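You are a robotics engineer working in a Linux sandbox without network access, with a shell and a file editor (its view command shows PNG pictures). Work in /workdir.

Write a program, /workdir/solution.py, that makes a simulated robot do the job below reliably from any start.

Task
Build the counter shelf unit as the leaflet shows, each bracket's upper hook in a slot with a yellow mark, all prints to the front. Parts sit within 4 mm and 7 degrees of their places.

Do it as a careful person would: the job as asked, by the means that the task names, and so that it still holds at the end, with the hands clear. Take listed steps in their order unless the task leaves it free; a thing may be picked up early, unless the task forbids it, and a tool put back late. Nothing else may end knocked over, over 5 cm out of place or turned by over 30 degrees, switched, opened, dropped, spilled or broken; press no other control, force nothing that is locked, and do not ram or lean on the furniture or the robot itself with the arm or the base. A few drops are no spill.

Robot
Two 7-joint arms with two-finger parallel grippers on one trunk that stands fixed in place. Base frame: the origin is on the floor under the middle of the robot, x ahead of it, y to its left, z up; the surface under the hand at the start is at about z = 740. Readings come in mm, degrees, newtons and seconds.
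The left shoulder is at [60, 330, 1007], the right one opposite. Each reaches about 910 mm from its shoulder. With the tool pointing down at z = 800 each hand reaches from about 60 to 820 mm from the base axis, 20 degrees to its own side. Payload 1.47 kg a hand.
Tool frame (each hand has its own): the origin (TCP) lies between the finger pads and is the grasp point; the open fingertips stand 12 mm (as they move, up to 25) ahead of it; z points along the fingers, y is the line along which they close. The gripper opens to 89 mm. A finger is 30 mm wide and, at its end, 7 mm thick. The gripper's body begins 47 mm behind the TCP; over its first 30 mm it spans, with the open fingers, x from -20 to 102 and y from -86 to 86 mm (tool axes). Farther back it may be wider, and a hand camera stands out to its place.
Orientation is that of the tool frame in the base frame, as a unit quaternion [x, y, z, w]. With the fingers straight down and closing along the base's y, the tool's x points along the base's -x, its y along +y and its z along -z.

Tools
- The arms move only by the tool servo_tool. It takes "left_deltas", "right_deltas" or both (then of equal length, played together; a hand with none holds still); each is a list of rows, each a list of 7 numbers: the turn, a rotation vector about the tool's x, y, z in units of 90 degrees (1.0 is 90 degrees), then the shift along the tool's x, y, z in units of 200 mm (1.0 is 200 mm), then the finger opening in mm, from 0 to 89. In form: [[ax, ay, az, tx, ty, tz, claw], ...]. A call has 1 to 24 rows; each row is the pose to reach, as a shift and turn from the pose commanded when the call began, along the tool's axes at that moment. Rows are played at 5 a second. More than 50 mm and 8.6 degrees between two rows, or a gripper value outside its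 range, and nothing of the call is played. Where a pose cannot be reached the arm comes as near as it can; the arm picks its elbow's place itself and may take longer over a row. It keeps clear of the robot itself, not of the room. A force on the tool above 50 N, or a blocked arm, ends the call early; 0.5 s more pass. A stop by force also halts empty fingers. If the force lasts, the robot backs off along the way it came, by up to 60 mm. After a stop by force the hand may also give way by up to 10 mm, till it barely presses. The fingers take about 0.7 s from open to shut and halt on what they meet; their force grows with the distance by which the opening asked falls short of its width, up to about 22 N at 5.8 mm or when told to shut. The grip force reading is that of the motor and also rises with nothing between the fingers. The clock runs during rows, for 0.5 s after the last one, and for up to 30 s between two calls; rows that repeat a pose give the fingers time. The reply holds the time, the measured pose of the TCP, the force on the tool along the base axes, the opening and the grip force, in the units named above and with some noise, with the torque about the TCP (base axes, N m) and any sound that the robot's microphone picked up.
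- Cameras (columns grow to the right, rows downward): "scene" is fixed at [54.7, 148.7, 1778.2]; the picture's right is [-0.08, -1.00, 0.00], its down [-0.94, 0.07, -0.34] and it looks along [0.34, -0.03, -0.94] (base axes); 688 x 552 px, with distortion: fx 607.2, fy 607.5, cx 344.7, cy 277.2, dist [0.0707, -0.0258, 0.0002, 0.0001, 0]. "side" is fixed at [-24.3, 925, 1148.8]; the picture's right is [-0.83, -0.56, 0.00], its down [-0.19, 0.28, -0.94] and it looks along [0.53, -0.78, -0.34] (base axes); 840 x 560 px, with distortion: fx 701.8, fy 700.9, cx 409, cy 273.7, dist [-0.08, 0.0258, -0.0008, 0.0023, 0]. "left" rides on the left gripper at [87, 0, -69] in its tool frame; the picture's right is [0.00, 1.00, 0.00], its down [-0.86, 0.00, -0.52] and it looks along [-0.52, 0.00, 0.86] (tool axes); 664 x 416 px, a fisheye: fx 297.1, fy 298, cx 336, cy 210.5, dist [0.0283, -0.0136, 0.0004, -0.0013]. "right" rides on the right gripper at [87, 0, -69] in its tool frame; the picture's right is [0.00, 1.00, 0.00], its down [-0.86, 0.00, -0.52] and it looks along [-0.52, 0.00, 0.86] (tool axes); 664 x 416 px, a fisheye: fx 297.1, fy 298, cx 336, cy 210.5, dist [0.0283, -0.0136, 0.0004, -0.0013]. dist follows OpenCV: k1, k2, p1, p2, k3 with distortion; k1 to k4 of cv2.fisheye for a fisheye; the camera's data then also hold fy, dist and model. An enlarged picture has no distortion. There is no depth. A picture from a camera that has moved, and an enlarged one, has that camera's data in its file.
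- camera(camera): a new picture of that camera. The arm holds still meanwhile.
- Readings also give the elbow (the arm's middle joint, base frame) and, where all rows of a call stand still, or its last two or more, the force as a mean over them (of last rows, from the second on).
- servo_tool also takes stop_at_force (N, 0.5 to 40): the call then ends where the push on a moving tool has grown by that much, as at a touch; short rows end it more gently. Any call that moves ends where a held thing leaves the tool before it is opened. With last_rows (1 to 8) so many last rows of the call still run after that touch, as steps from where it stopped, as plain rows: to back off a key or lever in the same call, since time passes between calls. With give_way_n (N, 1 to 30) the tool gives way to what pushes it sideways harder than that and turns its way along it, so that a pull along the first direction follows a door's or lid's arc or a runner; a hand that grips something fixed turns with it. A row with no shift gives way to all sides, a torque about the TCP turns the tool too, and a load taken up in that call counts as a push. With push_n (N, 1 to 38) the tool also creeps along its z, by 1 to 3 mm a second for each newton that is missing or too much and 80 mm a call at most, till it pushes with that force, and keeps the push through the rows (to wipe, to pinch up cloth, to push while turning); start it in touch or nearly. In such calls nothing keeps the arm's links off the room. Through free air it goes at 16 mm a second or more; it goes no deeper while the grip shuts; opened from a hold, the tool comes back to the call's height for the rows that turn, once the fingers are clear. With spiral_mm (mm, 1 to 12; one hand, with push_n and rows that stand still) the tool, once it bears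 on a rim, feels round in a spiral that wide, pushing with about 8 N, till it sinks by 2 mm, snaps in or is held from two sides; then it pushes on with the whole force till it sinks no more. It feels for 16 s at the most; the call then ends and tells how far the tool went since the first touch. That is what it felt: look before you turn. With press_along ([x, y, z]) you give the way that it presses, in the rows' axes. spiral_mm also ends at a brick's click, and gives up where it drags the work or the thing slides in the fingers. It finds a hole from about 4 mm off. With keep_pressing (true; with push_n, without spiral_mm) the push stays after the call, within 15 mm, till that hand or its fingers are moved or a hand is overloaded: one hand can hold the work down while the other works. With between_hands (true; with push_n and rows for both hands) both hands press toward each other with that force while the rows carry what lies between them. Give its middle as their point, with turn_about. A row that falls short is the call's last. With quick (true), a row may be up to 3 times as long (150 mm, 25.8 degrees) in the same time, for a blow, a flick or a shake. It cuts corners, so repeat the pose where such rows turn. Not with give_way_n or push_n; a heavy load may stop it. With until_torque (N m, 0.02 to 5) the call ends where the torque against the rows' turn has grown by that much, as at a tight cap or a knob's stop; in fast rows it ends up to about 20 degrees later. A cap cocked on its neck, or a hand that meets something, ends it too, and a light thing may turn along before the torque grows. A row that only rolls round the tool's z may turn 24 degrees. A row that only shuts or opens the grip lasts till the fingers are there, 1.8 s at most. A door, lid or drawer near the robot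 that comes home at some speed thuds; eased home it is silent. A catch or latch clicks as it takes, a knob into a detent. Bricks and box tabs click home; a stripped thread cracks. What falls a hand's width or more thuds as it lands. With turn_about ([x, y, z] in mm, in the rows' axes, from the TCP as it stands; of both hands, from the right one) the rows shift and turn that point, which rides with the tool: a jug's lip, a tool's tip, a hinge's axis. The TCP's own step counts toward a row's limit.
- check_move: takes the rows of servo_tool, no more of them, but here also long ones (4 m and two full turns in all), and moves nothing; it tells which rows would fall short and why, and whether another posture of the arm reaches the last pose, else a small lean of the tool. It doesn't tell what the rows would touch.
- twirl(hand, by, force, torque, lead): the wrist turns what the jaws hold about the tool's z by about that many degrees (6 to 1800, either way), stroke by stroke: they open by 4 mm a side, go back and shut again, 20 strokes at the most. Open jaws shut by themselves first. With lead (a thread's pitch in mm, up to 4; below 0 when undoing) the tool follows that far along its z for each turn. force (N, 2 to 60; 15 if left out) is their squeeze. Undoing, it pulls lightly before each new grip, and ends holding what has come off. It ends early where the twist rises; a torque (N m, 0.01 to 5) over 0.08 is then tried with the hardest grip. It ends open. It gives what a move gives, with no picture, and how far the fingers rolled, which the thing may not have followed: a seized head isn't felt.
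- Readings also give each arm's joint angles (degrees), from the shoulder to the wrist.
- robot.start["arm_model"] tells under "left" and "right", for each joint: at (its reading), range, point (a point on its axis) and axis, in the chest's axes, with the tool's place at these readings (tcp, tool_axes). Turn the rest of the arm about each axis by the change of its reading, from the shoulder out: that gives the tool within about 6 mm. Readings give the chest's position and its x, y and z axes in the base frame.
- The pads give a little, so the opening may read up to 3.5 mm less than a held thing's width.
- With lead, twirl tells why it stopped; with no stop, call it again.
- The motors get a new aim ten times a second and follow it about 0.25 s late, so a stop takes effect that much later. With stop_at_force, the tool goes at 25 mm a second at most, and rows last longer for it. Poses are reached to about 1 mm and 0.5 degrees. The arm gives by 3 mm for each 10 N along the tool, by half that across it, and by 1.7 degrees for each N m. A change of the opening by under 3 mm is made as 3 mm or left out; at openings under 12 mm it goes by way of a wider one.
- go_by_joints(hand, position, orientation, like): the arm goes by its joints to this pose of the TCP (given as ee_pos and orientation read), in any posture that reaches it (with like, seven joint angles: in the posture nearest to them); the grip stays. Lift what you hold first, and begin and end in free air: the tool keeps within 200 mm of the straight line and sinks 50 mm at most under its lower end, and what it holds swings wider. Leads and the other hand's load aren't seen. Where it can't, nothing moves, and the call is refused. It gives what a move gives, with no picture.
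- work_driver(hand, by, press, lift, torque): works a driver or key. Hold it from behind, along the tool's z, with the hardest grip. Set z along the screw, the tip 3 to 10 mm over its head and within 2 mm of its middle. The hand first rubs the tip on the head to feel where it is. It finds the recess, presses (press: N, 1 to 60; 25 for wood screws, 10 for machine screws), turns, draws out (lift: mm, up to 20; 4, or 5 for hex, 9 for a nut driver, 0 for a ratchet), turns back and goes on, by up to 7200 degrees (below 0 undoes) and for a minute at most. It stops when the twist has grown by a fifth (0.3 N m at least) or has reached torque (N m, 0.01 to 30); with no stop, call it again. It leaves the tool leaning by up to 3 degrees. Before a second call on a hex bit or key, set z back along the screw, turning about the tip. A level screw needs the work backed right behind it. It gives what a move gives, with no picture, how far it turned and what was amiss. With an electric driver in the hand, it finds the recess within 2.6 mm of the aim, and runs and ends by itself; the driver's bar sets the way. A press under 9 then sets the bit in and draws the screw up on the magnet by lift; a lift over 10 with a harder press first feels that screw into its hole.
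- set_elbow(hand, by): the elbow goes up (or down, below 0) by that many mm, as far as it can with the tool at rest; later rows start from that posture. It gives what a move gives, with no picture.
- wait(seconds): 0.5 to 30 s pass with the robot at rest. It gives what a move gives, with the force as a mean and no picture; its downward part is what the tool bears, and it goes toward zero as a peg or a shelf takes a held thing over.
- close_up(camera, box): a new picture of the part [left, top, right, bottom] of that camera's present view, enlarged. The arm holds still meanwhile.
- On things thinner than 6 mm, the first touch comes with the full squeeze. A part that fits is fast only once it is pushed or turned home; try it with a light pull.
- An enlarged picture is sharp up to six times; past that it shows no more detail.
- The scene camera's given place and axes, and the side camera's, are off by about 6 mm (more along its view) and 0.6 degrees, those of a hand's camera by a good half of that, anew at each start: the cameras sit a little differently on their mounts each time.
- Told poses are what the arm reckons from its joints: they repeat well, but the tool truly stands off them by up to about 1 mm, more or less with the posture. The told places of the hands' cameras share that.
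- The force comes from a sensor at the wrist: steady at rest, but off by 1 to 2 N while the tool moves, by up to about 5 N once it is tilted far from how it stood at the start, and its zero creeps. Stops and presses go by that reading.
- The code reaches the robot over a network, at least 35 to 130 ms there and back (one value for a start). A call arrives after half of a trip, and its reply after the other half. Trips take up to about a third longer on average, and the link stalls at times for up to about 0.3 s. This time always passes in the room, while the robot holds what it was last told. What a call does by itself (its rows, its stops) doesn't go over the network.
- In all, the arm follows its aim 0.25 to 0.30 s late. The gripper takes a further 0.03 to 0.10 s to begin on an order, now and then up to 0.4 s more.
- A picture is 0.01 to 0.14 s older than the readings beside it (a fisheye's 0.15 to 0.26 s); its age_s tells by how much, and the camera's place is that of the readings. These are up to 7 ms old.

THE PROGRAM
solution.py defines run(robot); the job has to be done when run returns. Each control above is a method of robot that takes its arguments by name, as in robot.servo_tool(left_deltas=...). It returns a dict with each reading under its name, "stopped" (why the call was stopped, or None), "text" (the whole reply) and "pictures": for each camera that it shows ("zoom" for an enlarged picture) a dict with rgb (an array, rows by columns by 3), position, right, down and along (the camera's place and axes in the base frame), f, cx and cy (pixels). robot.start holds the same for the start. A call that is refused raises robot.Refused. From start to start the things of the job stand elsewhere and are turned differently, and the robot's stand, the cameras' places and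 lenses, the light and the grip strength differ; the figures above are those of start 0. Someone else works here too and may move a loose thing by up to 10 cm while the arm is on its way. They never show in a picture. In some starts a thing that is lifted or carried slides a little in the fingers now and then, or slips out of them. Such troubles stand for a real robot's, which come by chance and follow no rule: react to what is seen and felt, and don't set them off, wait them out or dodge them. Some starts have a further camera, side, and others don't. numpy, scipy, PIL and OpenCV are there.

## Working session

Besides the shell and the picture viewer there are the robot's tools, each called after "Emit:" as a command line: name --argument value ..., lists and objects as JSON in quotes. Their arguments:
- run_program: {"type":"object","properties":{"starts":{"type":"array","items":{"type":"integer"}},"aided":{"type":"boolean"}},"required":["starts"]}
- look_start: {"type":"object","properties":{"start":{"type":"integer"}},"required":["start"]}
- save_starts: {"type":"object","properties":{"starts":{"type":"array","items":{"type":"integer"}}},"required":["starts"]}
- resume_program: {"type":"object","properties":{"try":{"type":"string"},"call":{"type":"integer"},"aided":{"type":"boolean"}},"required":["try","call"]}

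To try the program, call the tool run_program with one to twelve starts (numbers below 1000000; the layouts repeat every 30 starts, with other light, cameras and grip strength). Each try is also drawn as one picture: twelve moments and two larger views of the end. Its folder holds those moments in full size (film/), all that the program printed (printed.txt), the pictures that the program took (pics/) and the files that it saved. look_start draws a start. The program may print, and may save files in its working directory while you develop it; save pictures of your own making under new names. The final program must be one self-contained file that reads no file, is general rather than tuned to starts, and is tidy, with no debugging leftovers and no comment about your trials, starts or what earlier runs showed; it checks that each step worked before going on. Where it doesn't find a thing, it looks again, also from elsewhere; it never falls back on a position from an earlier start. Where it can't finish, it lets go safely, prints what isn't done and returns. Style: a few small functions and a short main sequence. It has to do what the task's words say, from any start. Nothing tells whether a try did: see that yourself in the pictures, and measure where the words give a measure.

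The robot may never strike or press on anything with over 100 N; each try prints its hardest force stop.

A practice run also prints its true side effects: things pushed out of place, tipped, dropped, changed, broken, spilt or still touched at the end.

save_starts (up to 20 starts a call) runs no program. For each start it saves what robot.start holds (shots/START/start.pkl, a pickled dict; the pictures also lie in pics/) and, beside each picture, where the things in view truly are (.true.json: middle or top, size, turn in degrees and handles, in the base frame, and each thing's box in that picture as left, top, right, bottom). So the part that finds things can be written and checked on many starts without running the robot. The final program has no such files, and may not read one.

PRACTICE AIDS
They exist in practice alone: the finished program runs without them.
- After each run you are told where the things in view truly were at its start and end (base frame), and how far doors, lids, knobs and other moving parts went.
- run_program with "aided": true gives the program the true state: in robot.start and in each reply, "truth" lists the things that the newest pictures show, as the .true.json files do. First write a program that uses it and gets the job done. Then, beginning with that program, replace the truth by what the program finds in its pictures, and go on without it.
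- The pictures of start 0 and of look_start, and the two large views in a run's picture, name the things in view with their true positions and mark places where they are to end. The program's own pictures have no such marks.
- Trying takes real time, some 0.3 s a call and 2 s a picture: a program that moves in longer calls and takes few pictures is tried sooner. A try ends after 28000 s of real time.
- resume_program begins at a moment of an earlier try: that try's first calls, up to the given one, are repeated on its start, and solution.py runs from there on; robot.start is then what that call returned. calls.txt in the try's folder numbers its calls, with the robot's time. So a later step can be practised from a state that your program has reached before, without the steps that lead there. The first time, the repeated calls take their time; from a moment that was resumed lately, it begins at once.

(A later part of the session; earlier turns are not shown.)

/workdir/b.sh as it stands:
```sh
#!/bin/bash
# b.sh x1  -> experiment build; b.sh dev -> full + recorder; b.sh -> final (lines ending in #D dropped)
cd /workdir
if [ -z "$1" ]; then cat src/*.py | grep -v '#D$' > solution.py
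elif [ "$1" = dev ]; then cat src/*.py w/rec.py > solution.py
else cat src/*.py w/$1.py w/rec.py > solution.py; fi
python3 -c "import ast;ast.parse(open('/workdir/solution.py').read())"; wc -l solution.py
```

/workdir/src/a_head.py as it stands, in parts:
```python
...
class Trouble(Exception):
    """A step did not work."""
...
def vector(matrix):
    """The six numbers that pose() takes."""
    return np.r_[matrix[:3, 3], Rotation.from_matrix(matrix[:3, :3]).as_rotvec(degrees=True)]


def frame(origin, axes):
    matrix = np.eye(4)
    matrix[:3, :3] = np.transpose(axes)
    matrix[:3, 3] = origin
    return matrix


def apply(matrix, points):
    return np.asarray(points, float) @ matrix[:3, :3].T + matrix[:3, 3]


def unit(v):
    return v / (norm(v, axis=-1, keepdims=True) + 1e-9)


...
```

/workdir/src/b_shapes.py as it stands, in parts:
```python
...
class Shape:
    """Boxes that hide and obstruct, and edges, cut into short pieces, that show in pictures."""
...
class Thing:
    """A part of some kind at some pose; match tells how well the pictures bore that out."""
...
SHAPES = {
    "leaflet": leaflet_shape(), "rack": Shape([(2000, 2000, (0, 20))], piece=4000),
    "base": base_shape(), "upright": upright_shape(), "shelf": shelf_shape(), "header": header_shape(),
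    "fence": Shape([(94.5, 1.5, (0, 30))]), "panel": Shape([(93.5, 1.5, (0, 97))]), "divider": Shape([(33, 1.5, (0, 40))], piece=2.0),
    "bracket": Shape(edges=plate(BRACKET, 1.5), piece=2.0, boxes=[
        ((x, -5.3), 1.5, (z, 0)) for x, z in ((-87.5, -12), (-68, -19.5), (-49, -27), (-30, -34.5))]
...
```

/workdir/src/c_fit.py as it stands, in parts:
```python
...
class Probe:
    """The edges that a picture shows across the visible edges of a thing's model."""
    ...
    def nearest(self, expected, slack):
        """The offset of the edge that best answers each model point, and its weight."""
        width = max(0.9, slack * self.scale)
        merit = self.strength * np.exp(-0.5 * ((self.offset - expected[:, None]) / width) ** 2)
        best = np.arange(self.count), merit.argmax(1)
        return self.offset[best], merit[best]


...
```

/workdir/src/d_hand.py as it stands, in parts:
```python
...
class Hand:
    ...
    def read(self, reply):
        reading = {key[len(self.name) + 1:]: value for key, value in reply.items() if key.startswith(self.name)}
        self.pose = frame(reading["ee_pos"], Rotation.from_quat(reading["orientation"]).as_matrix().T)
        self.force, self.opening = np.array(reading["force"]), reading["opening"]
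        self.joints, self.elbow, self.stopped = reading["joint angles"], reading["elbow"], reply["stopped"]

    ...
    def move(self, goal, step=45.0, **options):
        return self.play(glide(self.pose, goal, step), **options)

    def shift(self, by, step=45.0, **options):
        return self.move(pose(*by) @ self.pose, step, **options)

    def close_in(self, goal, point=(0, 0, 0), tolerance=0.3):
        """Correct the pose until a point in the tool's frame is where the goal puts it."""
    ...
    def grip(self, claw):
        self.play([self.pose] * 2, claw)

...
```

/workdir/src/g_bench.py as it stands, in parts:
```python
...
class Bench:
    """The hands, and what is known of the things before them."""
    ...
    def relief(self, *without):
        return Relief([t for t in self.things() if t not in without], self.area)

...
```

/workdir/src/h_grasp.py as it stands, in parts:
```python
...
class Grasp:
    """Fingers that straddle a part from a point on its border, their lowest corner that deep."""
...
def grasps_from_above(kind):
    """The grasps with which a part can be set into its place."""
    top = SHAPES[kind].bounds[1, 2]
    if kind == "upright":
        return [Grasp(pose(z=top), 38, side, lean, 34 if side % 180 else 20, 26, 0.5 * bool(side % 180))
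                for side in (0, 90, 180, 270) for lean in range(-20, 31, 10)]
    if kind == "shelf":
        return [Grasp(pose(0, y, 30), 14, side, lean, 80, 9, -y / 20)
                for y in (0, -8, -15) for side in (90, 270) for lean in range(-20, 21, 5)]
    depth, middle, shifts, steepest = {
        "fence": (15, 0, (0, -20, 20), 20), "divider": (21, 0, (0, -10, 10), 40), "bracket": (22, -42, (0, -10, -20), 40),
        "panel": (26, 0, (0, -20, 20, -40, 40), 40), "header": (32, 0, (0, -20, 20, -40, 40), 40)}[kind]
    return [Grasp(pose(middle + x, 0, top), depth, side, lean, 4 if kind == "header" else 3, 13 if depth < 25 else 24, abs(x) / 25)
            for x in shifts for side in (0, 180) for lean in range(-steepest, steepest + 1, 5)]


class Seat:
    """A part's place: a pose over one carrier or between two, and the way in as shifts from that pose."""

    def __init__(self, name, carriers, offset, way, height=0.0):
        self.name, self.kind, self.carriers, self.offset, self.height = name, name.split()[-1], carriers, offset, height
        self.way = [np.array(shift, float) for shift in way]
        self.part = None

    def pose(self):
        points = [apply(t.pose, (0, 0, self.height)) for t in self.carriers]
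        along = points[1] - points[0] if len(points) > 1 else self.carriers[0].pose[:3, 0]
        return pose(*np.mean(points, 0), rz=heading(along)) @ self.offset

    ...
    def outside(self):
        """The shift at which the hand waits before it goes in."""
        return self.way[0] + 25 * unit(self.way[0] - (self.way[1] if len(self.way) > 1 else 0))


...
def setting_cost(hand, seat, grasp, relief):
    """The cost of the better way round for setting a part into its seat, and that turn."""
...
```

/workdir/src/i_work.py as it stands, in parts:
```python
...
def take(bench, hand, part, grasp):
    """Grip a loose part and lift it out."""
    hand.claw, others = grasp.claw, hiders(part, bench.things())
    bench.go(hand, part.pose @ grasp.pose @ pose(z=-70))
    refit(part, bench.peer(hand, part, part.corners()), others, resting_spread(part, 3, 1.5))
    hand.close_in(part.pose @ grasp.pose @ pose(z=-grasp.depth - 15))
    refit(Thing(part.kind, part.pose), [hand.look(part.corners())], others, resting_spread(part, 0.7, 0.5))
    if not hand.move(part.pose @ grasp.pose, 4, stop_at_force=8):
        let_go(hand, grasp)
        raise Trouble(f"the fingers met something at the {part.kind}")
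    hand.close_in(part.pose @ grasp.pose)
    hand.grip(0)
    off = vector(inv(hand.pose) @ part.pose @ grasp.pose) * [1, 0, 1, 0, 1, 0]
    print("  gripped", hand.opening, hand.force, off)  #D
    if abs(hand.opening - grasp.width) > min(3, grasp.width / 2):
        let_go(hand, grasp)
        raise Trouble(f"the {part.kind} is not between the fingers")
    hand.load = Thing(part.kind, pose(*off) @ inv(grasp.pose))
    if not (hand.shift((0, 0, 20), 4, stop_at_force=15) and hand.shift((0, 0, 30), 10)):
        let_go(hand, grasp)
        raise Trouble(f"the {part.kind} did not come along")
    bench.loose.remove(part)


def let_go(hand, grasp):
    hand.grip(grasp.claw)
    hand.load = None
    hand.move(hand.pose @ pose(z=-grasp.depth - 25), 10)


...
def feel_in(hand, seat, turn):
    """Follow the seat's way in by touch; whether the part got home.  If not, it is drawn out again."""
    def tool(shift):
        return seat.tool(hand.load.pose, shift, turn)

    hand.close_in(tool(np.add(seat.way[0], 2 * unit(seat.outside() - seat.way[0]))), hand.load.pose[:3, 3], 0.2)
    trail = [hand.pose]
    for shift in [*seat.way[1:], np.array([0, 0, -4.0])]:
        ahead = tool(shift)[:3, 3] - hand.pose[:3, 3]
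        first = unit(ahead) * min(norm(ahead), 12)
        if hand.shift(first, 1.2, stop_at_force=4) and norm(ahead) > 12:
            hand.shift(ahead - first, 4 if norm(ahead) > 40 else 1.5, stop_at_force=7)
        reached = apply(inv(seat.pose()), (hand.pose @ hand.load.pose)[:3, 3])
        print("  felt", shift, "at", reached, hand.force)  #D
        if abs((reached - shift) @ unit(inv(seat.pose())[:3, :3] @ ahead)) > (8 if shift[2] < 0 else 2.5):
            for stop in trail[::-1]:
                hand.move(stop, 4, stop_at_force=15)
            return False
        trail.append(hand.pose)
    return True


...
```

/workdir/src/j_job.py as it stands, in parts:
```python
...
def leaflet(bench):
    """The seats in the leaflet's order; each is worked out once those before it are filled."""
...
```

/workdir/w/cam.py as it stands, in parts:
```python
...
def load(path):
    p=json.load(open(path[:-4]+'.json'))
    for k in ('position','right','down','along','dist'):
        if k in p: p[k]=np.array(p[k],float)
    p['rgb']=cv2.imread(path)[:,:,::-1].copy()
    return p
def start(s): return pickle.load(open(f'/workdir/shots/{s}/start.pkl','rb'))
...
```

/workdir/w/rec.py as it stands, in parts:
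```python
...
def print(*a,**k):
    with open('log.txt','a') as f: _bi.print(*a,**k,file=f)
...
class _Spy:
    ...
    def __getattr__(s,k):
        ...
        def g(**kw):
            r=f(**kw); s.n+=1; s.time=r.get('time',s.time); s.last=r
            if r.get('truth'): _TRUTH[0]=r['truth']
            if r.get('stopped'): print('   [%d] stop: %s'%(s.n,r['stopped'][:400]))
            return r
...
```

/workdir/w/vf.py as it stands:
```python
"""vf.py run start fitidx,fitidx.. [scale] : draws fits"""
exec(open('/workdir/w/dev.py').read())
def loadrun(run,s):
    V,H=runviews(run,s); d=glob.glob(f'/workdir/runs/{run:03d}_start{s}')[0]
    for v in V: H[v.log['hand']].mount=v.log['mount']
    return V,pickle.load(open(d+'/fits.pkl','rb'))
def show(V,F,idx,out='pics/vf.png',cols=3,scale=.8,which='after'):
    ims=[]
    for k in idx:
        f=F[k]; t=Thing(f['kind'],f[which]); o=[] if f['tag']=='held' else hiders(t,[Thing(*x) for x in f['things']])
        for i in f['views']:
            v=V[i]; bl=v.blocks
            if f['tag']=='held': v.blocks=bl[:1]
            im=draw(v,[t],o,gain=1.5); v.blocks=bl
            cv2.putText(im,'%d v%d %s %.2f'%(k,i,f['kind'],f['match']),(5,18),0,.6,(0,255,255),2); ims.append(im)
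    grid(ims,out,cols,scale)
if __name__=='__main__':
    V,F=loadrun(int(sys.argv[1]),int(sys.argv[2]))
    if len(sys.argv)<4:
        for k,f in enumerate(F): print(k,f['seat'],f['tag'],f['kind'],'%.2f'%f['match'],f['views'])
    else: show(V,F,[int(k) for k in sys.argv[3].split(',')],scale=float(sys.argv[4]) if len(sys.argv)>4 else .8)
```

```bash
cd /workdir; sed -n '/== lower panel/,$p' runs/019_start2/log.txt | cut -c1-200 | head -12; echo; sed -n '/== right upright/,$p' runs/019_start19/log.txt | cut -c1-420 | grep -v '^  File\|^    '; grep -h "felt\|seated" runs/019_start{2,5,12}/log.txt
```

```text
== lower panel call 272 t 429.3 cpu 133
no way to bring the lower panel
no way to bring the lower panel
no way to bring the lower panel
Traceback (most recent call last):
  File "solution.py", line 1257, in run
    try: _run0(SPY)
         ~~~~~^^^^^
  File "solution.py", line 1215, in run
    fill(bench, seat)
    ~~~~^^^^^^^^^^^^^
  File "solution.py", line 1171, in fill

== right upright call 211 t 394.2 cpu 123
  inspect upright [(0.67, 0.3), (0.38, 0.0), (0.61, -0.3), (0.38, 0.0)]
  fit  upright 0.67 [-0.05  0.08  0.02  0.02  0.02 -0.02] v [40, 41]
 plan right 0.7 [  4.31   0.   221.07 179.32   0.   -15.69] 0
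  fit  upright 0.68 [-1.99 -0.75 -0.7  -0.18  0.22 -1.  ] v [42, 43]
  fit  upright 0.72 [ 0.11 -0.03 -0.39 -0.01  0.05 -0.09] v [44]
  gripped 20.0 [ 0.3 -0.1  0.4] [ 0.02 -0.    0.    0.   -0.01 -0.  ]
  fit  base 0.70 [ 0.62  1.63 -0.35 -0.01  0.02 -0.03] v [45, 46]
  fit held upright 0.58 [ 0.32  0.11  0.08 -0.03  0.2   0.07] v [47]
   [268] stop: stopped in row 9 (right hand): the force on the tool changed by as much as was asked; the commanded pose now lies on the row's line, as far along as the tool got
  felt [ 0.  0. -4.] at [-0.06  1.33 34.43] [ 0.8 -0.1  1. ]
  fit  base 0.66 [ 0.29  0.02  0.51  0.01 -0.01 -0.13] v [48, 49]
  fit held upright 0.58 [ 0.33  0.08 -0.1  -0.06  0.09  0.05] v [50]
  felt [ 0.  0. -4.] at [ 0.71  0.18 -1.03] [ 0.  -0.4  3.6]
  fit  upright 0.71 [-0.69 -0.17 -1.48 -0.02  0.1   0.2 ] v [51, 52]
  seated [-0.69 -0.17 -1.48 -0.02  0.1   0.2 ]
== lower panel call 304 t 519.3 cpu 129
 plan left 5.0 [ -29.23   -0.    100.44   -0.   -155.     -0.  ] 180
  fit  panel 0.66 [-0.96 -1.98  0.63 -1.88 -0.08  0.15] v [53, 54]
  fit  panel 0.90 [ 0.04 -0.21  0.   -0.1   0.01  0.08] v [55]
  gripped 2.9 [-0.6  0.  -0.2] [-0.08  0.   -0.72 -0.   -0.33  0.  ]
  fit  upright 0.72 [-0.27  0.03 -0.13  0.03  0.03 -0.23] v [56, 57]
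  fit  upright 0.69 [-0.26 -0.51  0.47  0.03  0.01 -0.53] v [58, 59]
  fit held panel 0.88 [ 0.06 -0.04 -0.36  0.17  0.1  -0.01] v [60]
  felt [ 0.  0. -4.] at [1.33 0.73 0.05] [-1.1 -0.9  5.9]
  fit  panel 0.80 [-0.    0.    0.16 -0.33 -0.13  0.03] v [61, 62]
  seated [   0.     -0.      0.16   -0.21    0.52 -179.97]
== upper panel call 377 t 621.6 cpu 132
 plan left 0.2 [  0.     0.    96.49 180.     0.     0.  ] 0
  fit  panel 0.74 [-1.78 -1.3  -0.08 -1.79  0.1   0.05] v [63, 64]
  fit  panel 0.84 [ 0.02 -0.   -0.03  0.02 -0.   -0.04] v [65]
  gripped 2.9 [1.  0.2 0. ] [ 0.66 -0.   -0.3  -0.   -0.11 -0.  ]
  fit  upright 0.74 [-0.31 -0.02 -0.92 -0.04  0.07  0.27] v [66, 67]
  fit  upright 0.74 [ 0.51 -0.73 -0.05 -0.13 -0.01 -0.46] v [68, 69]
  fit held panel 0.90 [ 0.02  0.05 -0.11 -0.18  0.04  0.03] v [70]
   [431] stop: stopped in row 1 (left hand): the force on the tool changed by as much as was asked; the commanded pose now lies on the row's line, as far along as the tool got
  felt [ 0.  0. -4.] at [0.14 0.73 0.16] [-0.3  0.2  0.5]
  fit  panel 0.57 [-0.04 -0.53  0.29 -0.04 -0.06 -0.08] v [71, 72]
  seated [-0.04 -0.53  0.29 -0.04 -0.06 -0.08]
== lower left bracket call 440 t 707.5 cpu 135
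  inspect bracket [(0.75, 0.0), (0.33, 0.0)]
  fit  bracket 0.75 [-0.03  0.   -0.02  0.05  0.03  0.  ] v [73, 74]
 plan right 0.9 [-48.6  -0.    6.5   0.  165.    0. ] 0
  fit  bracket 0.74 [ 0.75 -0.15 -0.69 -0.17 -0.52 -0.09] v [75, 76]
  fit  bracket 0.78 [ 0.12 -0.03  0.09  0.23  0.11  0.05] v [77]
  gripped 2.9 [-1.3 -1.8 15.5] [ 0.55 -0.    0.74  0.    0.01  0.  ]
the bracket did not come along
 plan right 0.9 [-48.6  -0.    6.5   0.  165.    0. ] 0
  fit  bracket 0.74 [-0.35 -1.31 -0.04 -0.06  0.01  0.22] v [78, 79]
  fit  bracket 0.76 [ 0.2  -0.28  0.16  0.31  0.19  0.1 ] v [80]
  gripped 2.9 [-1.5 -1.7 16.2] [ 0.43 -0.    1.03  0.    0.01 -0.  ]
the bracket did not come along
 plan right 0.9 [-48.6  -0.    6.5   0.  165.    0. ] 0
  fit  bracket 0.74 [-0.67 -2.26  0.24 -0.04  0.34  0.03] v [81, 82]
  fit  bracket 0.78 [ 0.05 -0.25  0.03 -0.54  0.02 -0.16] v [83]
  gripped 3.2 [-0.1  0.  11.5] [-1.85 -0.    0.89  0.    0.47 -0.  ]
the bracket did not come along
Traceback (most recent call last):
<run_path>.Trouble: the lower left bracket could not be taken

calls 539 sim 849.9 real 945 cpu 140
  felt [ 0.  0. -4.] at [ 0.   -0.3  -0.24] [-0.2 -0.2  0.4]
  seated [-0.02 -1.48 -0.36  1.01  0.    0.  ]
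  felt [ 0.  0. -4.] at [-0.39  0.66 -0.18] [ 0.2 -0.6  0.4]
  seated [-0.01 -0.13 -0.35  0.13 -0.09 -0.34]
  felt [ 0.  0. -4.] at [0.02 0.52 0.42] [ 0.5 -0.7  0.5]
  seated [ 0.13 -0.3  -0.01 -0.13  0.11  0.07]
  felt [ 0.  0. -4.] at [-0.29 -0.54 -0.06] [-0.9 -0.1  0.8]
  seated [ 0.09 -0.4  -0.1   0.15  0.11 -0.06]
  felt [ 0.  0. -4.] at [1.34 1.   0.28] [0.4 0.4 0. ]
  seated [ 0.45  0.17  0.48 -0.08  0.1   0.11]
  felt [ 0.  0. -4.] at [ 0.65 -0.57  0.17] [ 0.9  0.  -0.2]
  seated [-0.1   0.1  -0.25  0.12 -0.12 -0.26]
  felt [ 0.  0. -4.] at [-0.01 -0.3   0.08] [-0.1  0.   0.7]
  seated [ 0.26 -0.41 -0.15  0.1   0.2  -0.  ]
  felt [ 0.  0. -4.] at [ 0.17  0.37 -0.41] [ 0.2 -0.3 -0.4]
  seated [ 0.17 -0.16 -0.88  0.09 -0.21 -0.29]
  felt [ 0.  0. -4.] at [-1.02  1.22 -0.18] [-0.1 -0.4  4.2]
  seated [-0.23  0.38 -0.24  0.02 -0.13  0.19]
```

```bash
cd /workdir; cat > w/st.py <<'EOF'
__name__='x'
exec(open('/workdir/w/vf.py').read())
class Rb: pass
def state(run,s,name):
    r=Rb(); r.start=pickle.load(open(f'/workdir/shots/{s%30}/start.pkl','rb')); b=Bench(r)
    d=pickle.load(open(f'/workdir/runs/{run:03d}_start{s}/state_{name}.pkl','rb'))
    def mk(L):
        out=[]
        for k,p,i,m in L:
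            t=Thing(k,p); t.inspected,t.marks=i,m; out.append(t)
        return out
    b.loose,b.built,b.fixed,b.area=mk(d['loose']),mk(d['built']),mk(d['fixed']),d['area']
    for h,(m,c) in zip(b.hands,d['hands']): h.mount,h.claw=m,c
    it=leaflet(b)
    for t in b.built[1:]+[None]:
        seat=next(it); seat.part=t
    return b,seat
EOF
cat > w/t3.py <<'EOF'
exec(open('/workdir/w/st.py').read())
V,F=loadrun(19,19)
k=[i for i,f in enumerate(F) if f['kind']=='bracket']
show(V,F,k[:3])
f=F[k[0]]; t=Thing('bracket',f['after']); print(t.pose[2,3])
out=[]
for h in np.arange(14,28,.5):
    SHAPES['tmp']=Shape([(0.01,0.01,(100,100.1))],edges=[((-55,y,-h),(-5,y,-h)) for y in(-1.5,1.5)],piece=2.)
    u=Thing('tmp',t.pose); P=[Probe(V[i],u,[t],np.ones(6)*.5) for i in f['views']+F[k[1]]['views']]; P=[p for p in P if p.count>5]
    out.append('%.1f:%.2f'%(t.pose[2,3]-h,np.mean(np.concatenate([p.nearest(np.zeros(p.count),.3)[1] for p in P]))))
print(*out)
for s in (2,5,12):
    b,seat=state(19,s,'lower_panel'); r=b.relief(); top=97
    for depth in (26,20,15):
        G=[(x,lean,Grasp(pose(x,0,top),depth,0,lean,3,24)) for x in range(-60,61,10) for lean in range(-45,46,5)]
        c=sorted((round(float(setting_cost(b.hands[0],seat,g,r)[0]),1),x,lean) for x,lean,g in G); print(s,depth,c[:6])
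EOF
python3 w/t3.py
```

```text
785.2410319763286
771.2:0.09 770.7:0.09 770.2:0.08 769.7:0.08 769.2:0.06 768.7:0.05 768.2:0.05 767.7:0.06 767.2:0.07 766.7:0.09 766.2:0.08 765.7:0.08 765.2:0.08 764.7:0.07 764.2:0.06 763.7:0.07 763.2:0.21 762.7:0.45 762.2:0.38 761.7:0.25 761.2:0.25 760.7:0.35 760.2:0.39 759.7:0.38 759.2:0.36 758.7:0.35 758.2:0.32 757.7:0.27
2 26 [(1.5, 60, 30), (inf, -60, -45), (inf, -60, -40), (inf, -60, -35), (inf, -60, -30), (inf, -60, -25)]
2 20 [(1.5, 20, 20), (1.5, 40, 25), (1.5, 50, 25), (1.5, 50, 30), (1.5, 60, 30), (inf, -60, -45)]
2 15 [(1.5, -60, -15), (1.5, 10, 15), (1.5, 20, 20), (1.5, 30, 20), (1.5, 30, 25), (1.5, 40, 20)]
5 26 [(inf, -60, -45), (inf, -60, -40), (inf, -60, -35), (inf, -60, -30), (inf, -60, -25), (inf, -60, -20)]
5 20 [(1.5, 40, 25), (1.5, 50, 30), (1.5, 60, 30), (inf, -60, -45), (inf, -60, -40), (inf, -60, -35)]
5 15 [(1.5, -60, -15), (1.5, 20, 20), (1.5, 30, 20), (1.5, 40, 25), (1.5, 50, 25), (1.5, 50, 30)]
12 26 [(1.5, 60, 30), (inf, -60, -45), (inf, -60, -40), (inf, -60, -35), (inf, -60, -30), (inf, -60, -25)]
12 20 [(1.5, 20, 20), (1.5, 40, 25), (1.5, 50, 25), (1.5, 50, 30), (1.5, 60, 30), (1.8, 30, 20)]
12 15 [(1.5, -60, -15), (1.5, 20, 20), (1.5, 30, 20), (1.5, 30, 25), (1.5, 40, 20), (1.5, 40, 25)]
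```

View /workdir/pics/vf.png

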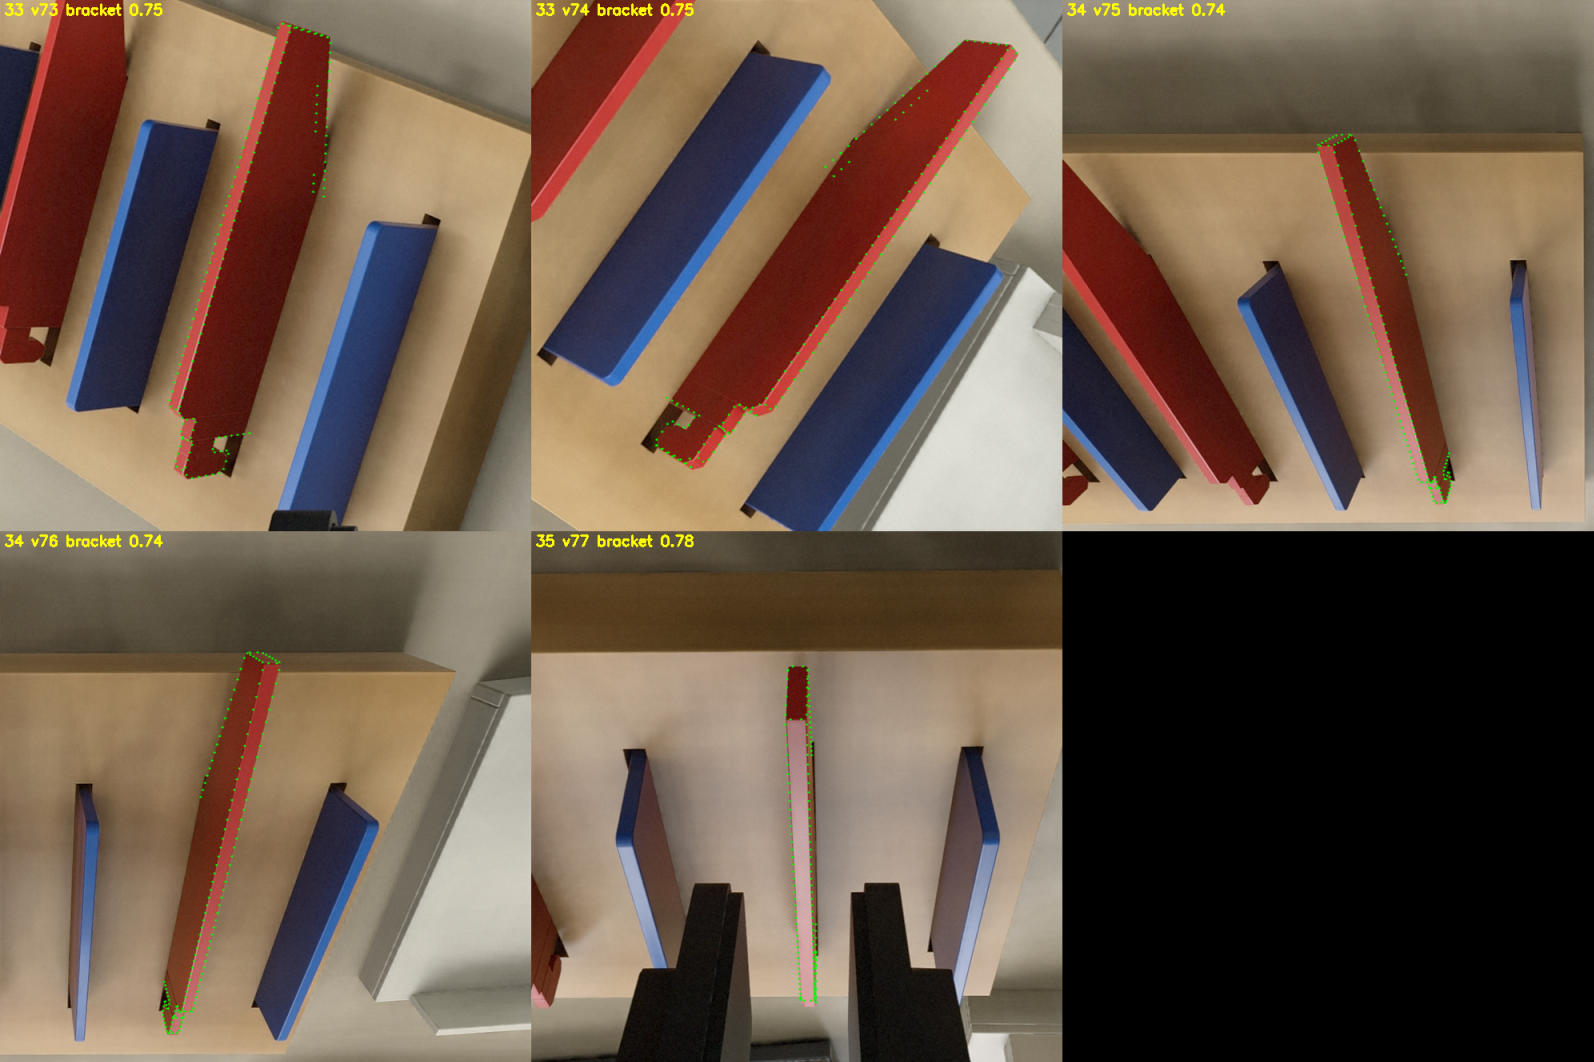

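```bash
cd /workdir; python3 - <<'EOF'
def sub(f,a,b):
    s=open(f).read(); assert a in s,(f,a); open(f,'w').write(s.replace(a,b))
s=open('src/h_grasp.py').read()
a=s.index('    depth, middle, shifts, steepest'); b=s.index('class Seat:')
s=s[:a]+'''    depths, middle, shifts, steepest = {
        "fence": ([13], 0, (0, 20), 20), "divider": ([17], 0, (0, 10), 40), "bracket": ([18], -48, (0, 12), 40),
        "panel": ([30, 20, 14], 0, (0, 20, 40, 55), 35), "header": ([32], 0, (0, 20, 40), 40)}[kind]
    return [Grasp(pose(middle + x, 0, top), depth, side, lean, 4 if kind == "header" else 3, 13 if depths[0] < 20 else 20,
                  abs(x) / 25 + (depths[0] - depth) / 6)
            for depth in depths for x in {*shifts, *np.negative(shifts)} for side in (0, 180)
            for lean in range(-steepest, steepest + 1, 5)]


'''+s[b:]
open('src/h_grasp.py','w').write(s)
sub('src/b_shapes.py','(2000, 2000, (0, 20))','(2000, 2000, (0, 22))')
sub('src/i_work.py','''    if not hand.move(part.pose @ grasp.pose, 4, stop_at_force=8):
        let_go(hand, grasp)
        raise Trouble(f"the fingers met something at the {part.kind}")
    hand.close_in(part.pose @ grasp.pose)
    hand.grip(0)
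''','''    hand.move(part.pose @ grasp.pose @ pose(z=-4), 4, stop_at_force=6)
    if not hand.stopped:
        hand.move(part.pose @ grasp.pose, 2, stop_at_force=5)
    if norm(vector(inv(hand.pose) @ part.pose @ grasp.pose)[:3]) > 4:
        let_go(hand, grasp)
        raise Trouble(f"the fingers met something at the {part.kind}")
    if hand.stopped:
        hand.shift((0, 0, 1.5))
    hand.grip(0)
''')
sub('src/i_work.py','''    hand.close_in(tool(np.add(seat.way[0], 2 * unit(seat.outside() - seat.way[0]))), hand.load.pose[:3, 3], 0.2)
    trail = [hand.pose]
''','''    lead, out = hand.load.pose[:3, 3], unit(seat.outside() - seat.way[0])
    hand.close_in(tool(seat.way[0] + 14 * out), lead)
    trail = [hand.pose]
    for gap in (10, 7, 4.5, 2, 0):
        hand.shift(apply(tool(seat.way[0] + gap * out), lead) - apply(hand.pose, lead), 1.5, stop_at_force=4)
        print("   at", apply(inv(seat.pose()), apply(hand.pose, lead)), vector(inv(tool((0, 0, 0))) @ hand.pose)[3:])  #D
        if hand.stopped:
            break
''')
sub('w/rec.py',"r['stopped'][:400]","r['stopped'][:80]")
EOF
./b.sh dev
```

```text
1271 solution.py
```

Emit:
run_program --starts '[2,5,12,19]'

```text
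start 2: the program ran to its end; ended at 700 s after 475 calls; force stops 0; side effects: none; picture: runs/020_start2/film.png
truly, at the start (base frame, mm): shelf base middle [488.0, 205.0, 761.0], turned -92.0 degrees; slotted upright middle [622.0, 0.0, 856.0], turned 4.0 degrees; back panel middle [408.0, -47.0, 794.0], turned -88.0 degrees; slotted upright middle [602.0, 139.0, 856.0], turned -124.0 degrees; back panel middle [463.0, -45.0, 794.0], turned -88.0 degrees; shelf bracket middle [312.0, 299.0, 765.0], turned -94.0 degrees; shelf divider middle [327.0, 330.0, 764.0], turned -4.0 degrees; shelf bracket middle [307.0, 238.0, 765.0], turned -94.0 degrees; shelf divider middle [323.0, 268.0, 764.0], turned -4.0 degrees; metal shelf middle [296.0, 486.0, 757.0], turned -96.0 degrees; price fence middle [313.0, -50.0, 761.0], turned -88.0 degrees; shelf bracket middle [303.0, 176.0, 765.0], turned -94.0 degrees; shelf divider middle [318.0, 206.0, 764.0], turned -4.0 degrees; shelf bracket middle [299.0, 114.0, 765.0], turned -94.0 degrees; shelf divider middle [314.0, 144.0, 764.0], turned -4.0 degrees; metal shelf middle [427.0, 489.0, 757.0], turned -92.0 degrees
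truly, at the end (base frame, mm): shelf base middle [488.0, 205.0, 761.0], turned -92.0 degrees; slotted upright middle [533.0, 99.0, 864.0], turned -92.0 degrees; back panel middle [536.0, 203.0, 831.0], turned 88.0 degrees; slotted upright middle [539.0, 309.0, 864.0], turned -92.0 degrees; back panel middle [536.0, 203.0, 928.0], turned 88.0 degrees; shelf bracket middle [312.0, 299.0, 765.0], turned -94.0 degrees; shelf divider middle [327.0, 330.0, 764.0], turned -4.0 degrees; shelf bracket middle [307.0, 238.0, 765.0], turned -94.0 degrees; shelf divider middle [323.0, 268.0, 764.0], turned -4.0 degrees; metal shelf middle [296.0, 486.0, 757.0], turned -96.0 degrees; price fence middle [431.0, 207.0, 778.0], turned -92.0 degrees; shelf bracket middle [303.0, 176.0, 765.0], turned -94.0 degrees; shelf divider middle [318.0, 206.0, 764.0], turned -4.0 degrees; shelf bracket middle [299.0, 114.0, 765.0], turned -94.0 degrees; shelf divider middle [314.0, 144.0, 764.0], turned -4.0 degrees; metal shelf middle [427.0, 489.0, 757.0], turned -92.0 degrees
EXC lower left bracket Trouble('the lower left bracket could not be taken')

start 5: the program ran to its end; ended at 508 s after 316 calls; force stops 0; side effects: none; picture: runs/020_start5/film.png
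truly, at the start (base frame, mm): shelf base middle [495.0, 172.0, 761.0], turned -88.0 degrees; slotted upright middle [620.0, 187.0, 856.0], turned 33.0 degrees; back panel middle [414.0, -91.0, 794.0], turned -94.0 degrees; slotted upright middle [605.0, 45.0, 856.0], turned -109.0 degrees; back panel middle [469.0, -95.0, 794.0], turned -94.0 degrees; shelf bracket middle [321.0, 252.0, 765.0], turned -85.0 degrees; shelf divider middle [331.0, 285.0, 764.0], turned 5.0 degrees; shelf bracket middle [327.0, 190.0, 765.0], turned -85.0 degrees; shelf divider middle [337.0, 223.0, 764.0], turned 5.0 degrees; metal shelf middle [308.0, 441.0, 757.0], turned -80.0 degrees; price fence middle [319.0, -83.0, 761.0], turned -94.0 degrees; shelf bracket middle [332.0, 129.0, 765.0], turned -85.0 degrees; shelf divider middle [343.0, 161.0, 764.0], turned 5.0 degrees; shelf bracket middle [338.0, 67.0, 765.0], turned -85.0 degrees; shelf divider middle [348.0, 99.0, 764.0], turned 5.0 degrees; metal shelf middle [466.0, 444.0, 757.0], turned -89.0 degrees
truly, at the end (base frame, mm): shelf base middle [495.0, 172.0, 761.0], turned -88.0 degrees; slotted upright middle [540.0, 278.0, 864.0], turned -88.0 degrees; back panel middle [543.0, 173.0, 831.0], turned 92.0 degrees; slotted upright middle [546.0, 68.0, 864.0], turned -89.0 degrees; back panel middle [469.0, -95.0, 794.0], turned -94.0 degrees; shelf bracket middle [321.0, 252.0, 765.0], turned -85.0 degrees; shelf divider middle [331.0, 285.0, 764.0], turned 5.0 degrees; shelf bracket middle [327.0, 190.0, 765.0], turned -85.0 degrees; shelf divider middle [337.0, 223.0, 764.0], turned 5.0 degrees; metal shelf middle [308.0, 441.0, 757.0], turned -80.0 degrees; price fence middle [437.0, 171.0, 778.0], turned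 -88.0 degrees; shelf bracket middle [332.0, 129.0, 765.0], turned -85.0 degrees; shelf divider middle [343.0, 161.0, 764.0], turned 5.0 degrees; shelf bracket middle [338.0, 67.0, 765.0], turned -85.0 degrees; shelf divider middle [348.0, 99.0, 764.0], turned 5.0 degrees; metal shelf middle [466.0, 444.0, 757.0], turned -89.0 degrees
EXC lower panel Trouble('no free path')

start 12: the program ran to its end; ended at 870 s after 570 calls; force stops 0; side effects: su shelf1 is still touched; picture: runs/020_start12/film.png
truly, at the start (base frame, mm): shelf base middle [497.0, 120.0, 761.0], turned -90.0 degrees; slotted upright middle [621.0, 96.0, 856.0], turned -64.0 degrees; back panel middle [409.0, -151.0, 794.0], turned -87.0 degrees; slotted upright middle [647.0, -87.0, 856.0], turned -7.0 degrees; back panel middle [464.0, -148.0, 794.0], turned -87.0 degrees; shelf bracket middle [331.0, 184.0, 765.0], turned -89.0 degrees; shelf divider middle [344.0, 216.0, 764.0], turned 1.0 degrees; shelf bracket middle [333.0, 122.0, 765.0], turned -89.0 degrees; shelf divider middle [345.0, 154.0, 764.0], turned 1.0 degrees; metal shelf middle [312.0, 371.0, 757.0], turned -93.0 degrees; price fence middle [314.0, -156.0, 761.0], turned -87.0 degrees; shelf bracket middle [334.0, 60.0, 765.0], turned -89.0 degrees; shelf divider middle [346.0, 92.0, 764.0], turned 1.0 degrees; shelf bracket middle [335.0, -2.0, 765.0], turned -89.0 degrees; shelf divider middle [348.0, 30.0, 764.0], turned 1.0 degrees; metal shelf middle [459.0, 400.0, 757.0], turned -98.0 degrees
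truly, at the end (base frame, mm): shelf base middle [497.0, 120.0, 761.0], turned -90.0 degrees; slotted upright middle [544.0, 225.0, 864.0], turned -90.0 degrees; back panel middle [543.0, 120.0, 928.0], turned 90.0 degrees; slotted upright middle [545.0, 15.0, 864.0], turned -90.0 degrees; back panel middle [545.0, 119.0, 831.0], turned -90.0 degrees; shelf bracket middle [494.0, 224.0, 836.0], turned -90.0 degrees; shelf divider middle [344.0, 216.0, 764.0], turned 1.0 degrees; shelf bracket middle [495.0, 15.0, 836.0], turned -90.0 degrees; shelf divider middle [345.0, 154.0, 764.0], turned 1.0 degrees; metal shelf middle [312.0, 371.0, 757.0], turned -93.0 degrees; price fence middle [440.0, 120.0, 778.0], turned -90.0 degrees; shelf bracket middle [334.0, 60.0, 765.0], turned -89.0 degrees; shelf divider middle [346.0, 92.0, 764.0], turned 1.0 degrees; shelf bracket middle [335.0, -2.0, 765.0], turned -89.0 degrees; shelf divider middle [348.0, 30.0, 764.0], turned 1.0 degrees; metal shelf middle [459.0, 399.0, 807.0], turned -98.0 degrees
EXC lower shelf Trouble('no free path')

start 19: the program ran to its end; ended at 745 s after 467 calls; force stops 0; side effects: none; picture: runs/020_start19/film.png
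truly, at the start (base frame, mm): shelf base middle [525.0, 108.0, 761.0], turned -82.0 degrees; slotted upright middle [622.0, -103.0, 856.0], turned 127.0 degrees; back panel middle [407.0, -153.0, 794.0], turned -88.0 degrees; slotted upright middle [642.0, 31.0, 856.0], turned -5.0 degrees; back panel middle [462.0, -151.0, 794.0], turned -88.0 degrees; shelf bracket middle [303.0, 221.0, 765.0], turned -91.0 degrees; shelf divider middle [316.0, 253.0, 764.0], turned -1.0 degrees; shelf bracket middle [301.0, 159.0, 765.0], turned -91.0 degrees; shelf divider middle [315.0, 191.0, 764.0], turned -1.0 degrees; metal shelf middle [304.0, 405.0, 757.0], turned -86.0 degrees; price fence middle [312.0, -156.0, 761.0], turned -88.0 degrees; shelf bracket middle [300.0, 97.0, 765.0], turned -91.0 degrees; shelf divider middle [313.0, 129.0, 764.0], turned -1.0 degrees; shelf bracket middle [298.0, 35.0, 765.0], turned -91.0 degrees; shelf divider middle [312.0, 67.0, 764.0], turned -1.0 degrees; metal shelf middle [464.0, 377.0, 757.0], turned -93.0 degrees
truly, at the end (base frame, mm): shelf base middle [525.0, 108.0, 761.0], turned -82.0 degrees; slotted upright middle [586.0, 10.0, 864.0], turned -83.0 degrees; back panel middle [573.0, 114.0, 928.0], turned 98.0 degrees; slotted upright middle [559.0, 218.0, 864.0], turned -82.0 degrees; back panel middle [573.0, 114.0, 831.0], turned -82.0 degrees; shelf bracket middle [303.0, 221.0, 765.0], turned -91.0 degrees; shelf divider middle [316.0, 253.0, 764.0], turned -1.0 degrees; shelf bracket middle [301.0, 159.0, 765.0], turned -91.0 degrees; shelf divider middle [315.0, 191.0, 764.0], turned -1.0 degrees; metal shelf middle [304.0, 405.0, 757.0], turned -86.0 degrees; price fence middle [469.0, 100.0, 778.0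], turned -82.0 degrees; shelf bracket middle [300.0, 97.0, 765.0], turned -91.0 degrees; shelf divider middle [313.0, 129.0, 764.0], turned -1.0 degrees; shelf bracket middle [298.0, 35.0, 765.0], turned -91.0 degrees; shelf divider middle [312.0, 67.0, 764.0], turned -1.0 degrees; metal shelf middle [464.0, 377.0, 757.0], turned -93.0 degrees
EXC lower left bracket Trouble('the lower left bracket could not be taken')
```

```bash
cd /workdir; cat > w/lg.sh <<'EOF'
#!/bin/bash
# lg.sh run start from-pattern [to-pattern]
f=$(printf "/workdir/runs/%03d_start$2/log.txt" $1)
sed -n "/== $3/,${4:+/== $4/}${4:-\$}p" $f 2>/dev/null || true
EOF
cat > w/lg.sh <<'EOF'
#!/bin/bash
f=$(printf "/workdir/runs/%03d_start$2/log.txt" $1)
if [ -n "$4" ]; then sed -n "/== $3/,/== $4/p" $f; else sed -n "/== $3/,\$p" $f; fi | grep -v '^    [^ ]\|^     *[~^]\|Traceback' | sed 's/  */ /g; s/\[ /[/g; s/ \]/]/g; s/stopped in row//; s/the force on the tool changed by as much as was.*/F/; s/File "solution.py", line//' | cut -c1-200
EOF
chmod +x w/lg.sh; w/lg.sh 20 2 "lower left bracket" | head -24; echo; w/lg.sh 20 5 "lower panel"; echo; w/lg.sh 20 12 "lower left bracket"; echo;  w/lg.sh 20 19 "lower left bracket" | head -24
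```

```text
== lower left bracket call 410 t 617.7 cpu 141
 inspect bracket [(0.76, 0.0), (0.36, 0.0)]
 fit bracket 0.76 [-0.01 -0.01 0.02 0.09 -0.02 -0.01] v [68, 69]
 plan right 3.4 [-64.38 0. 11.16 169.14 -0. 61.56] 0
 fit bracket 0.74 [-1.54 0.6 -0.21 0.17 -0.19 -0.25] v [70, 71]
the arm cannot get there
 plan right 3.4 [-64.38 0. 11.16 169.14 -0. 61.56] 0
 fit bracket 0.75 [-0.42 0.51 0.19 0.13 0.17 0.32] v [72, 73]
the arm cannot get there
 plan right 3.4 [-64.38 0. 11.16 169.14 -0. 61.56] 0
 fit bracket 0.71 [0.01 -0.88 -0.78 -0.09 -0.43 -0.25] v [74, 75]
the arm cannot get there
  1269, in run
  1227, in run
  1183, in fill
<run_path>.Trouble: the lower left bracket could not be taken

calls 475 sim 699.9 real 832 cpu 145

== lower panel call 244 t 407.8 cpu 119
 plan left 5.8 [11.28 0. 112.08 177.27 -0. 31.26] 0
 fit panel 0.66 [-0.89 0.51 -0.62 0.56 0.02 -0.15] v [47, 48]
 fit panel 0.79 [-0.02 -0.01 0.02 -0.03 -0.01 -0.08] v [49]
 gripped 3.2 [1.3 0. -0.2] [0.44 -0. 0.06 0. -0.03 -0.]
 fit upright 0.73 [-0.14 -0.39 0.26 -0.03 -0.08 -0.18] v [50, 51]
 fit upright 0.72 [-0.26 0.32 0.17 0.09 0.02 -0.66] v [52, 53]
 fit held panel 0.75 [0.01 0.06 0.21 -0.21 0.04 0.01] v [54]
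 at [-0.21 0.31 210.21] [0.08 0. -0.14]
 at [0.63 -0.26 207.59] [0.16 0.09 -0.13]
 at [0.19 0.3 203.71] [0.08 0. -0.14]
 at [-0.76 0.08 202.39] [0.16 0.09 -0.13]
 at [0.43 -0.25 199.99] [0.16 0.09 -0.13]
 felt [0. 0. -4.] at [0.14 1.16 0.1] [-0.2 0.3 5.8]
ine 1269, in run
  1227, in run
  1187, in fill
  1158, in verify
  892, in peer
  818, in travel
  613, in route
<run_path>.Trouble: no free path

calls 316 sim 508.4 real 642 cpu 129

== lower left bracket call 400 t 619.2 cpu 137
 inspect bracket [(0.74, 0.0), (0.36, 0.0)]
 fit bracket 0.74 [0.01 -0.01 0.04 -0.12 -0.01 -0.02] v [68, 69]
 plan right 0.9 [-56.72 -0. 11.08 0. 160. 0.] 0
 fit bracket 0.75 [0.33 -0.64 0.14 -0. 0.05 0.01] v [70, 71]
 fit bracket 0.84 [0.01 0.1 0.02 0.26 -0.06 0.01] v [72]
 gripped 2.7 [0.1 -0.7 0.7] [-0.07 0. 0.27 -0. -0.18 -0.]
 fit upright 0.74 [0.63 0.14 0.12 -0.05 -0.09 -0.12] v [73, 74]
 fit held bracket 0.80 [-0.04 0.04 -0.3 -0.01 -0.05 0.07] v [75]
 at [-23.22 -0.56 7.05] [0.08 0.13 -0.19]
 at [-19.32 0.1 7.65] [0.08 0.13 -0.19]
 at [-18.02 0.09 7.15] [0.08 0.13 -0.19]
 at [-15.02 -0.05 7.95] [0.08 0.13 -0.19]
 at [-12.61 0.63 7.75] [0.08 0.13 -0.19]
 felt [0. 0. 7.4] at [-1.02 -0. 7.15] [0.3 -0.5 0.2]
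 [456] stop:  10 (right hand): F
 felt [0. 0. -4.] at [0.15 -0.22 0.28] [0.1 -0.5 0.8]
 fit bracket 0.77 [-1. -0.18 0.25 0.1 -1.05 -0.21] v [76, 77]
 seated [-1. -0.18 0.25 0.1 -1.05 -0.21]
== lower right bracket call 465 t 719.4 cpu 141
 inspect bracket [(0.74, 0.0), (0.38, 0.0)]
 fit bracket 0.74 [-0.01 -0. 0.02 -0. -0. -0.] v [78, 79]
 plan right 1.4 [-54.6 -0. 10.5 0. 165. 0.] 0
 fit bracket 0.73 [0.5 -0.57 -0.15 0.14 -0.09 -0.08] v [80, 81]
 fit bracket 0.79 [0.09 -0.05 0.11 0.2 0.02 0.02] v [82]
 gripped 2.7 [0.2 -0.1 0.4] [-0.5 -0. -0.34 0. -0.06 0.]
 fit upright 0.75 [0.27 0.38 0.16 -0. 0.02 0.01] v [83, 84]
 fit held bracket 0.84 [-0.04 -0.01 0.36 -0.01 -0.11 0.11] v [85]
 at [-22.98 -0.35 6.98] [-0.14 0.01 0.07]
 at [-20.08 -0.38 7.58] [-0.14 0.01 0.07]
 at [-17.88 0.3 7.58] [-0.14 0.01 0.07]
 at [-14.78 0.06 6.98] [-0.14 0.01 0.07]
 at [-12.79 -0.66 7.78] [-0.14 0.01 0.07]
 felt [0. 0. 7.4] at [-0.57 0.71 7.39] [0.5 -0.1 0.1]
 [531] stop:  10 (right hand): F
 felt [0. 0. -4.] at [0.23 0.2 -0.41] [0.3 -0.2 0.9]
 fit bracket 0.80 [-1.94 0.23 0.3 0.15 -1.11 -0.19] v [86, 87]
 seated [-1.94 0.23 0.3 0.15 -1.11 -0.19]
== lower shelf call 540 t 824.8 cpu 145
 inspect shelf [(0.72, 0.0), (0.47, 0.0)]
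 fit shelf 0.72 [0.01 -0.01 0.02 -0.02 -0.02 0.] v [88, 89]
 plan left 3.5 [0. -8. 31. 127.28 -127.28 -0.] 0
 fit shelf 0.72 [0.01 0.23 -0.16 -0.11 0.11 0.1] v [90, 91]
 fit shelf 0.72 [0.02 0.09 0.16 0.05 -0.01 -0.07] v [92]
 gripped 80.1 [0.4 -0.4 0.9] [0.28 -0. 0.1 -0. 0.07 -0.]
on.py", line 1269, in run
  1227, in run
  1184, in fill
  1142, in put
  834, in go
  818, in travel
  613, in route
<run_path>.Trouble: no free path

calls 570 sim 870.3 real 946 cpu 155

== lower left bracket call 406 t 653.3 cpu 132
 inspect bracket [(0.75, 0.0), (0.38, 0.0)]
 fit bracket 0.75 [-0.01 -0. 0.01 0.12 -0.01 0.01] v [68, 69]
 plan right 0.8 [-56.72 -0. 11.08 0. 160. 0.] 0
 fit bracket 0.74 [0.37 0.85 0.32 0.05 -0.03 0.09] v [70, 71]
the arm cannot get there
 plan right 0.8 [-56.72 -0. 11.08 0. 160. 0.] 0
 fit bracket 0.74 [-0.05 -0.03 0.01 0.04 -0.18 -0.05] v [72, 73]
the arm cannot get there
 plan right 0.8 [-56.72 -0. 11.08 0. 160. 0.] 0
 fit bracket 0.74 [-0.14 -0.14 0.18 -0. 0.04 0.04] v [74, 75]
the arm cannot get there
  1269, in run
  1227, in run
  1183, in fill
<run_path>.Trouble: the lower left bracket could not be taken

calls 467 sim 744.6 real 818 cpu 137
```

```bash
cd /workdir; python3 - <<'EOF'
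import pickle,numpy as np
np.set_printoptions(precision=1,suppress=True,linewidth=200)
for s,i in((19,71),(2,71)):
    L=pickle.load(open(f'runs/020_start{s}/views.pkl','rb')); print(L[i]['call'],L[i]['joints'],L[i]['tool'][:3,3])
    F=pickle.load(open(f'runs/020_start{s}/fits.pkl','rb')); f=[f for f in F if i in f['views']][0]; print(repr(f['after'].round(3).tolist()))
st=pickle.load(open('shots/19/start.pkl','rb')); print(st['arm_model']['right']['range'])
EOF
cat > w/x6.py <<'EOF'
def run(robot):
    r=robot.wait(seconds=0.5)
    def P(r): return frame(r['right_ee_pos'],Rotation.from_quat(r['right_orientation']).as_matrix().T)
    F=_pk.load(open('/workdir/runs/020_start19/fits.pkl','rb')) if 0 else None
    part=np.array(PART); g=pose(-56.72,0,11.08,0,160,0)
    print(r['right_joint angles'],vector(P(r)))
    for back in (33,0):
        s=vector(inv(P(r))@part@g@pose(z=-back)); print(s)
        print(robot.check_move(right_deltas=[[*(s[3:]/90),*(s[:3]/200),16]])['text'][:900])
    s=vector(inv(P(r))@part@g@pose(z=-33))
    r=robot.servo_tool(right_deltas=[[*(s[3:]/90*k),*(s[:3]/200*k),16] for k in(.25,.5,.75,1)]); print(r['text'][:1500])
    r=robot.servo_tool(right_deltas=[[0,0,0,0,0,-k*.2,16] for k in(1,2,3)])
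    for opt in ({},dict(stop_at_force=4)):
      for step in (3,):
        P0=P(robot.wait(seconds=.5)); down=P0[:3,:3].T@[0,0,-1.]; print(opt,step)
        for k in range(1,9):
            r=robot.servo_tool(right_deltas=[[0,0,0,*(down*step*j/200),16] for j in(.5,1)],**opt); a=P(r); b=P(robot.wait(seconds=.5))
            print(a[:3,3]-P0[:3,3]+[0,0,k*step],b[:3,3]-P0[:3,3]+[0,0,k*step],vector(inv(P0)@b)[3:])
    for d in (0.2,0.2,0.2,0.2,0.2,-.2,-.2,-.2,-.2,-.2,-.2,.6,-.6,1,-1):
        r=robot.servo_tool(right_deltas=[[0,0,0,0,d/200,0,16]]); print(d,vector(inv(b)@P(r))[:3])
EOF
```

```text
427 [-80.2, -16.7, 145.1, 117.3, -11.5, 45.5, -94.1] [314.8 128.2 878.1]
[[1.0, 0.024, -0.002, 342.535], [-0.024, 1.0, -0.004, 221.167], [0.002, 0.004, 1.0, 785.747], [0.0, 0.0, 0.0, 1.0]]
430 [-63.9, 7.6, 145.8, 134.2, -44.8, 64.2, 119.5] [241.3  43.4 931.3]
[[0.997, 0.073, -0.005, 345.429], [-0.073, 0.997, -0.005, 235.821], [0.005, 0.005, 1.0, 785.534], [0.0, 0.0, 0.0, 1.0]]
[[-175.0, 175.0], [-116.0, 118.0], [-175.0, 175.0], [-3.0, 181.0], [-175.0, 175.0], [-95.0, 178.0], [-175.0, 175.0]]
```

```bash
cd /workdir; sed -i 's/np.array(PART)/np.array([[1.0, 0.024, -0.002, 342.535], [-0.024, 1.0, -0.004, 221.167], [0.002, 0.004, 1.0, 785.747], [0.0, 0.0, 0.0, 1.0]])/' w/x6.py; ./b.sh x6
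```

```text
1291 solution.py
```

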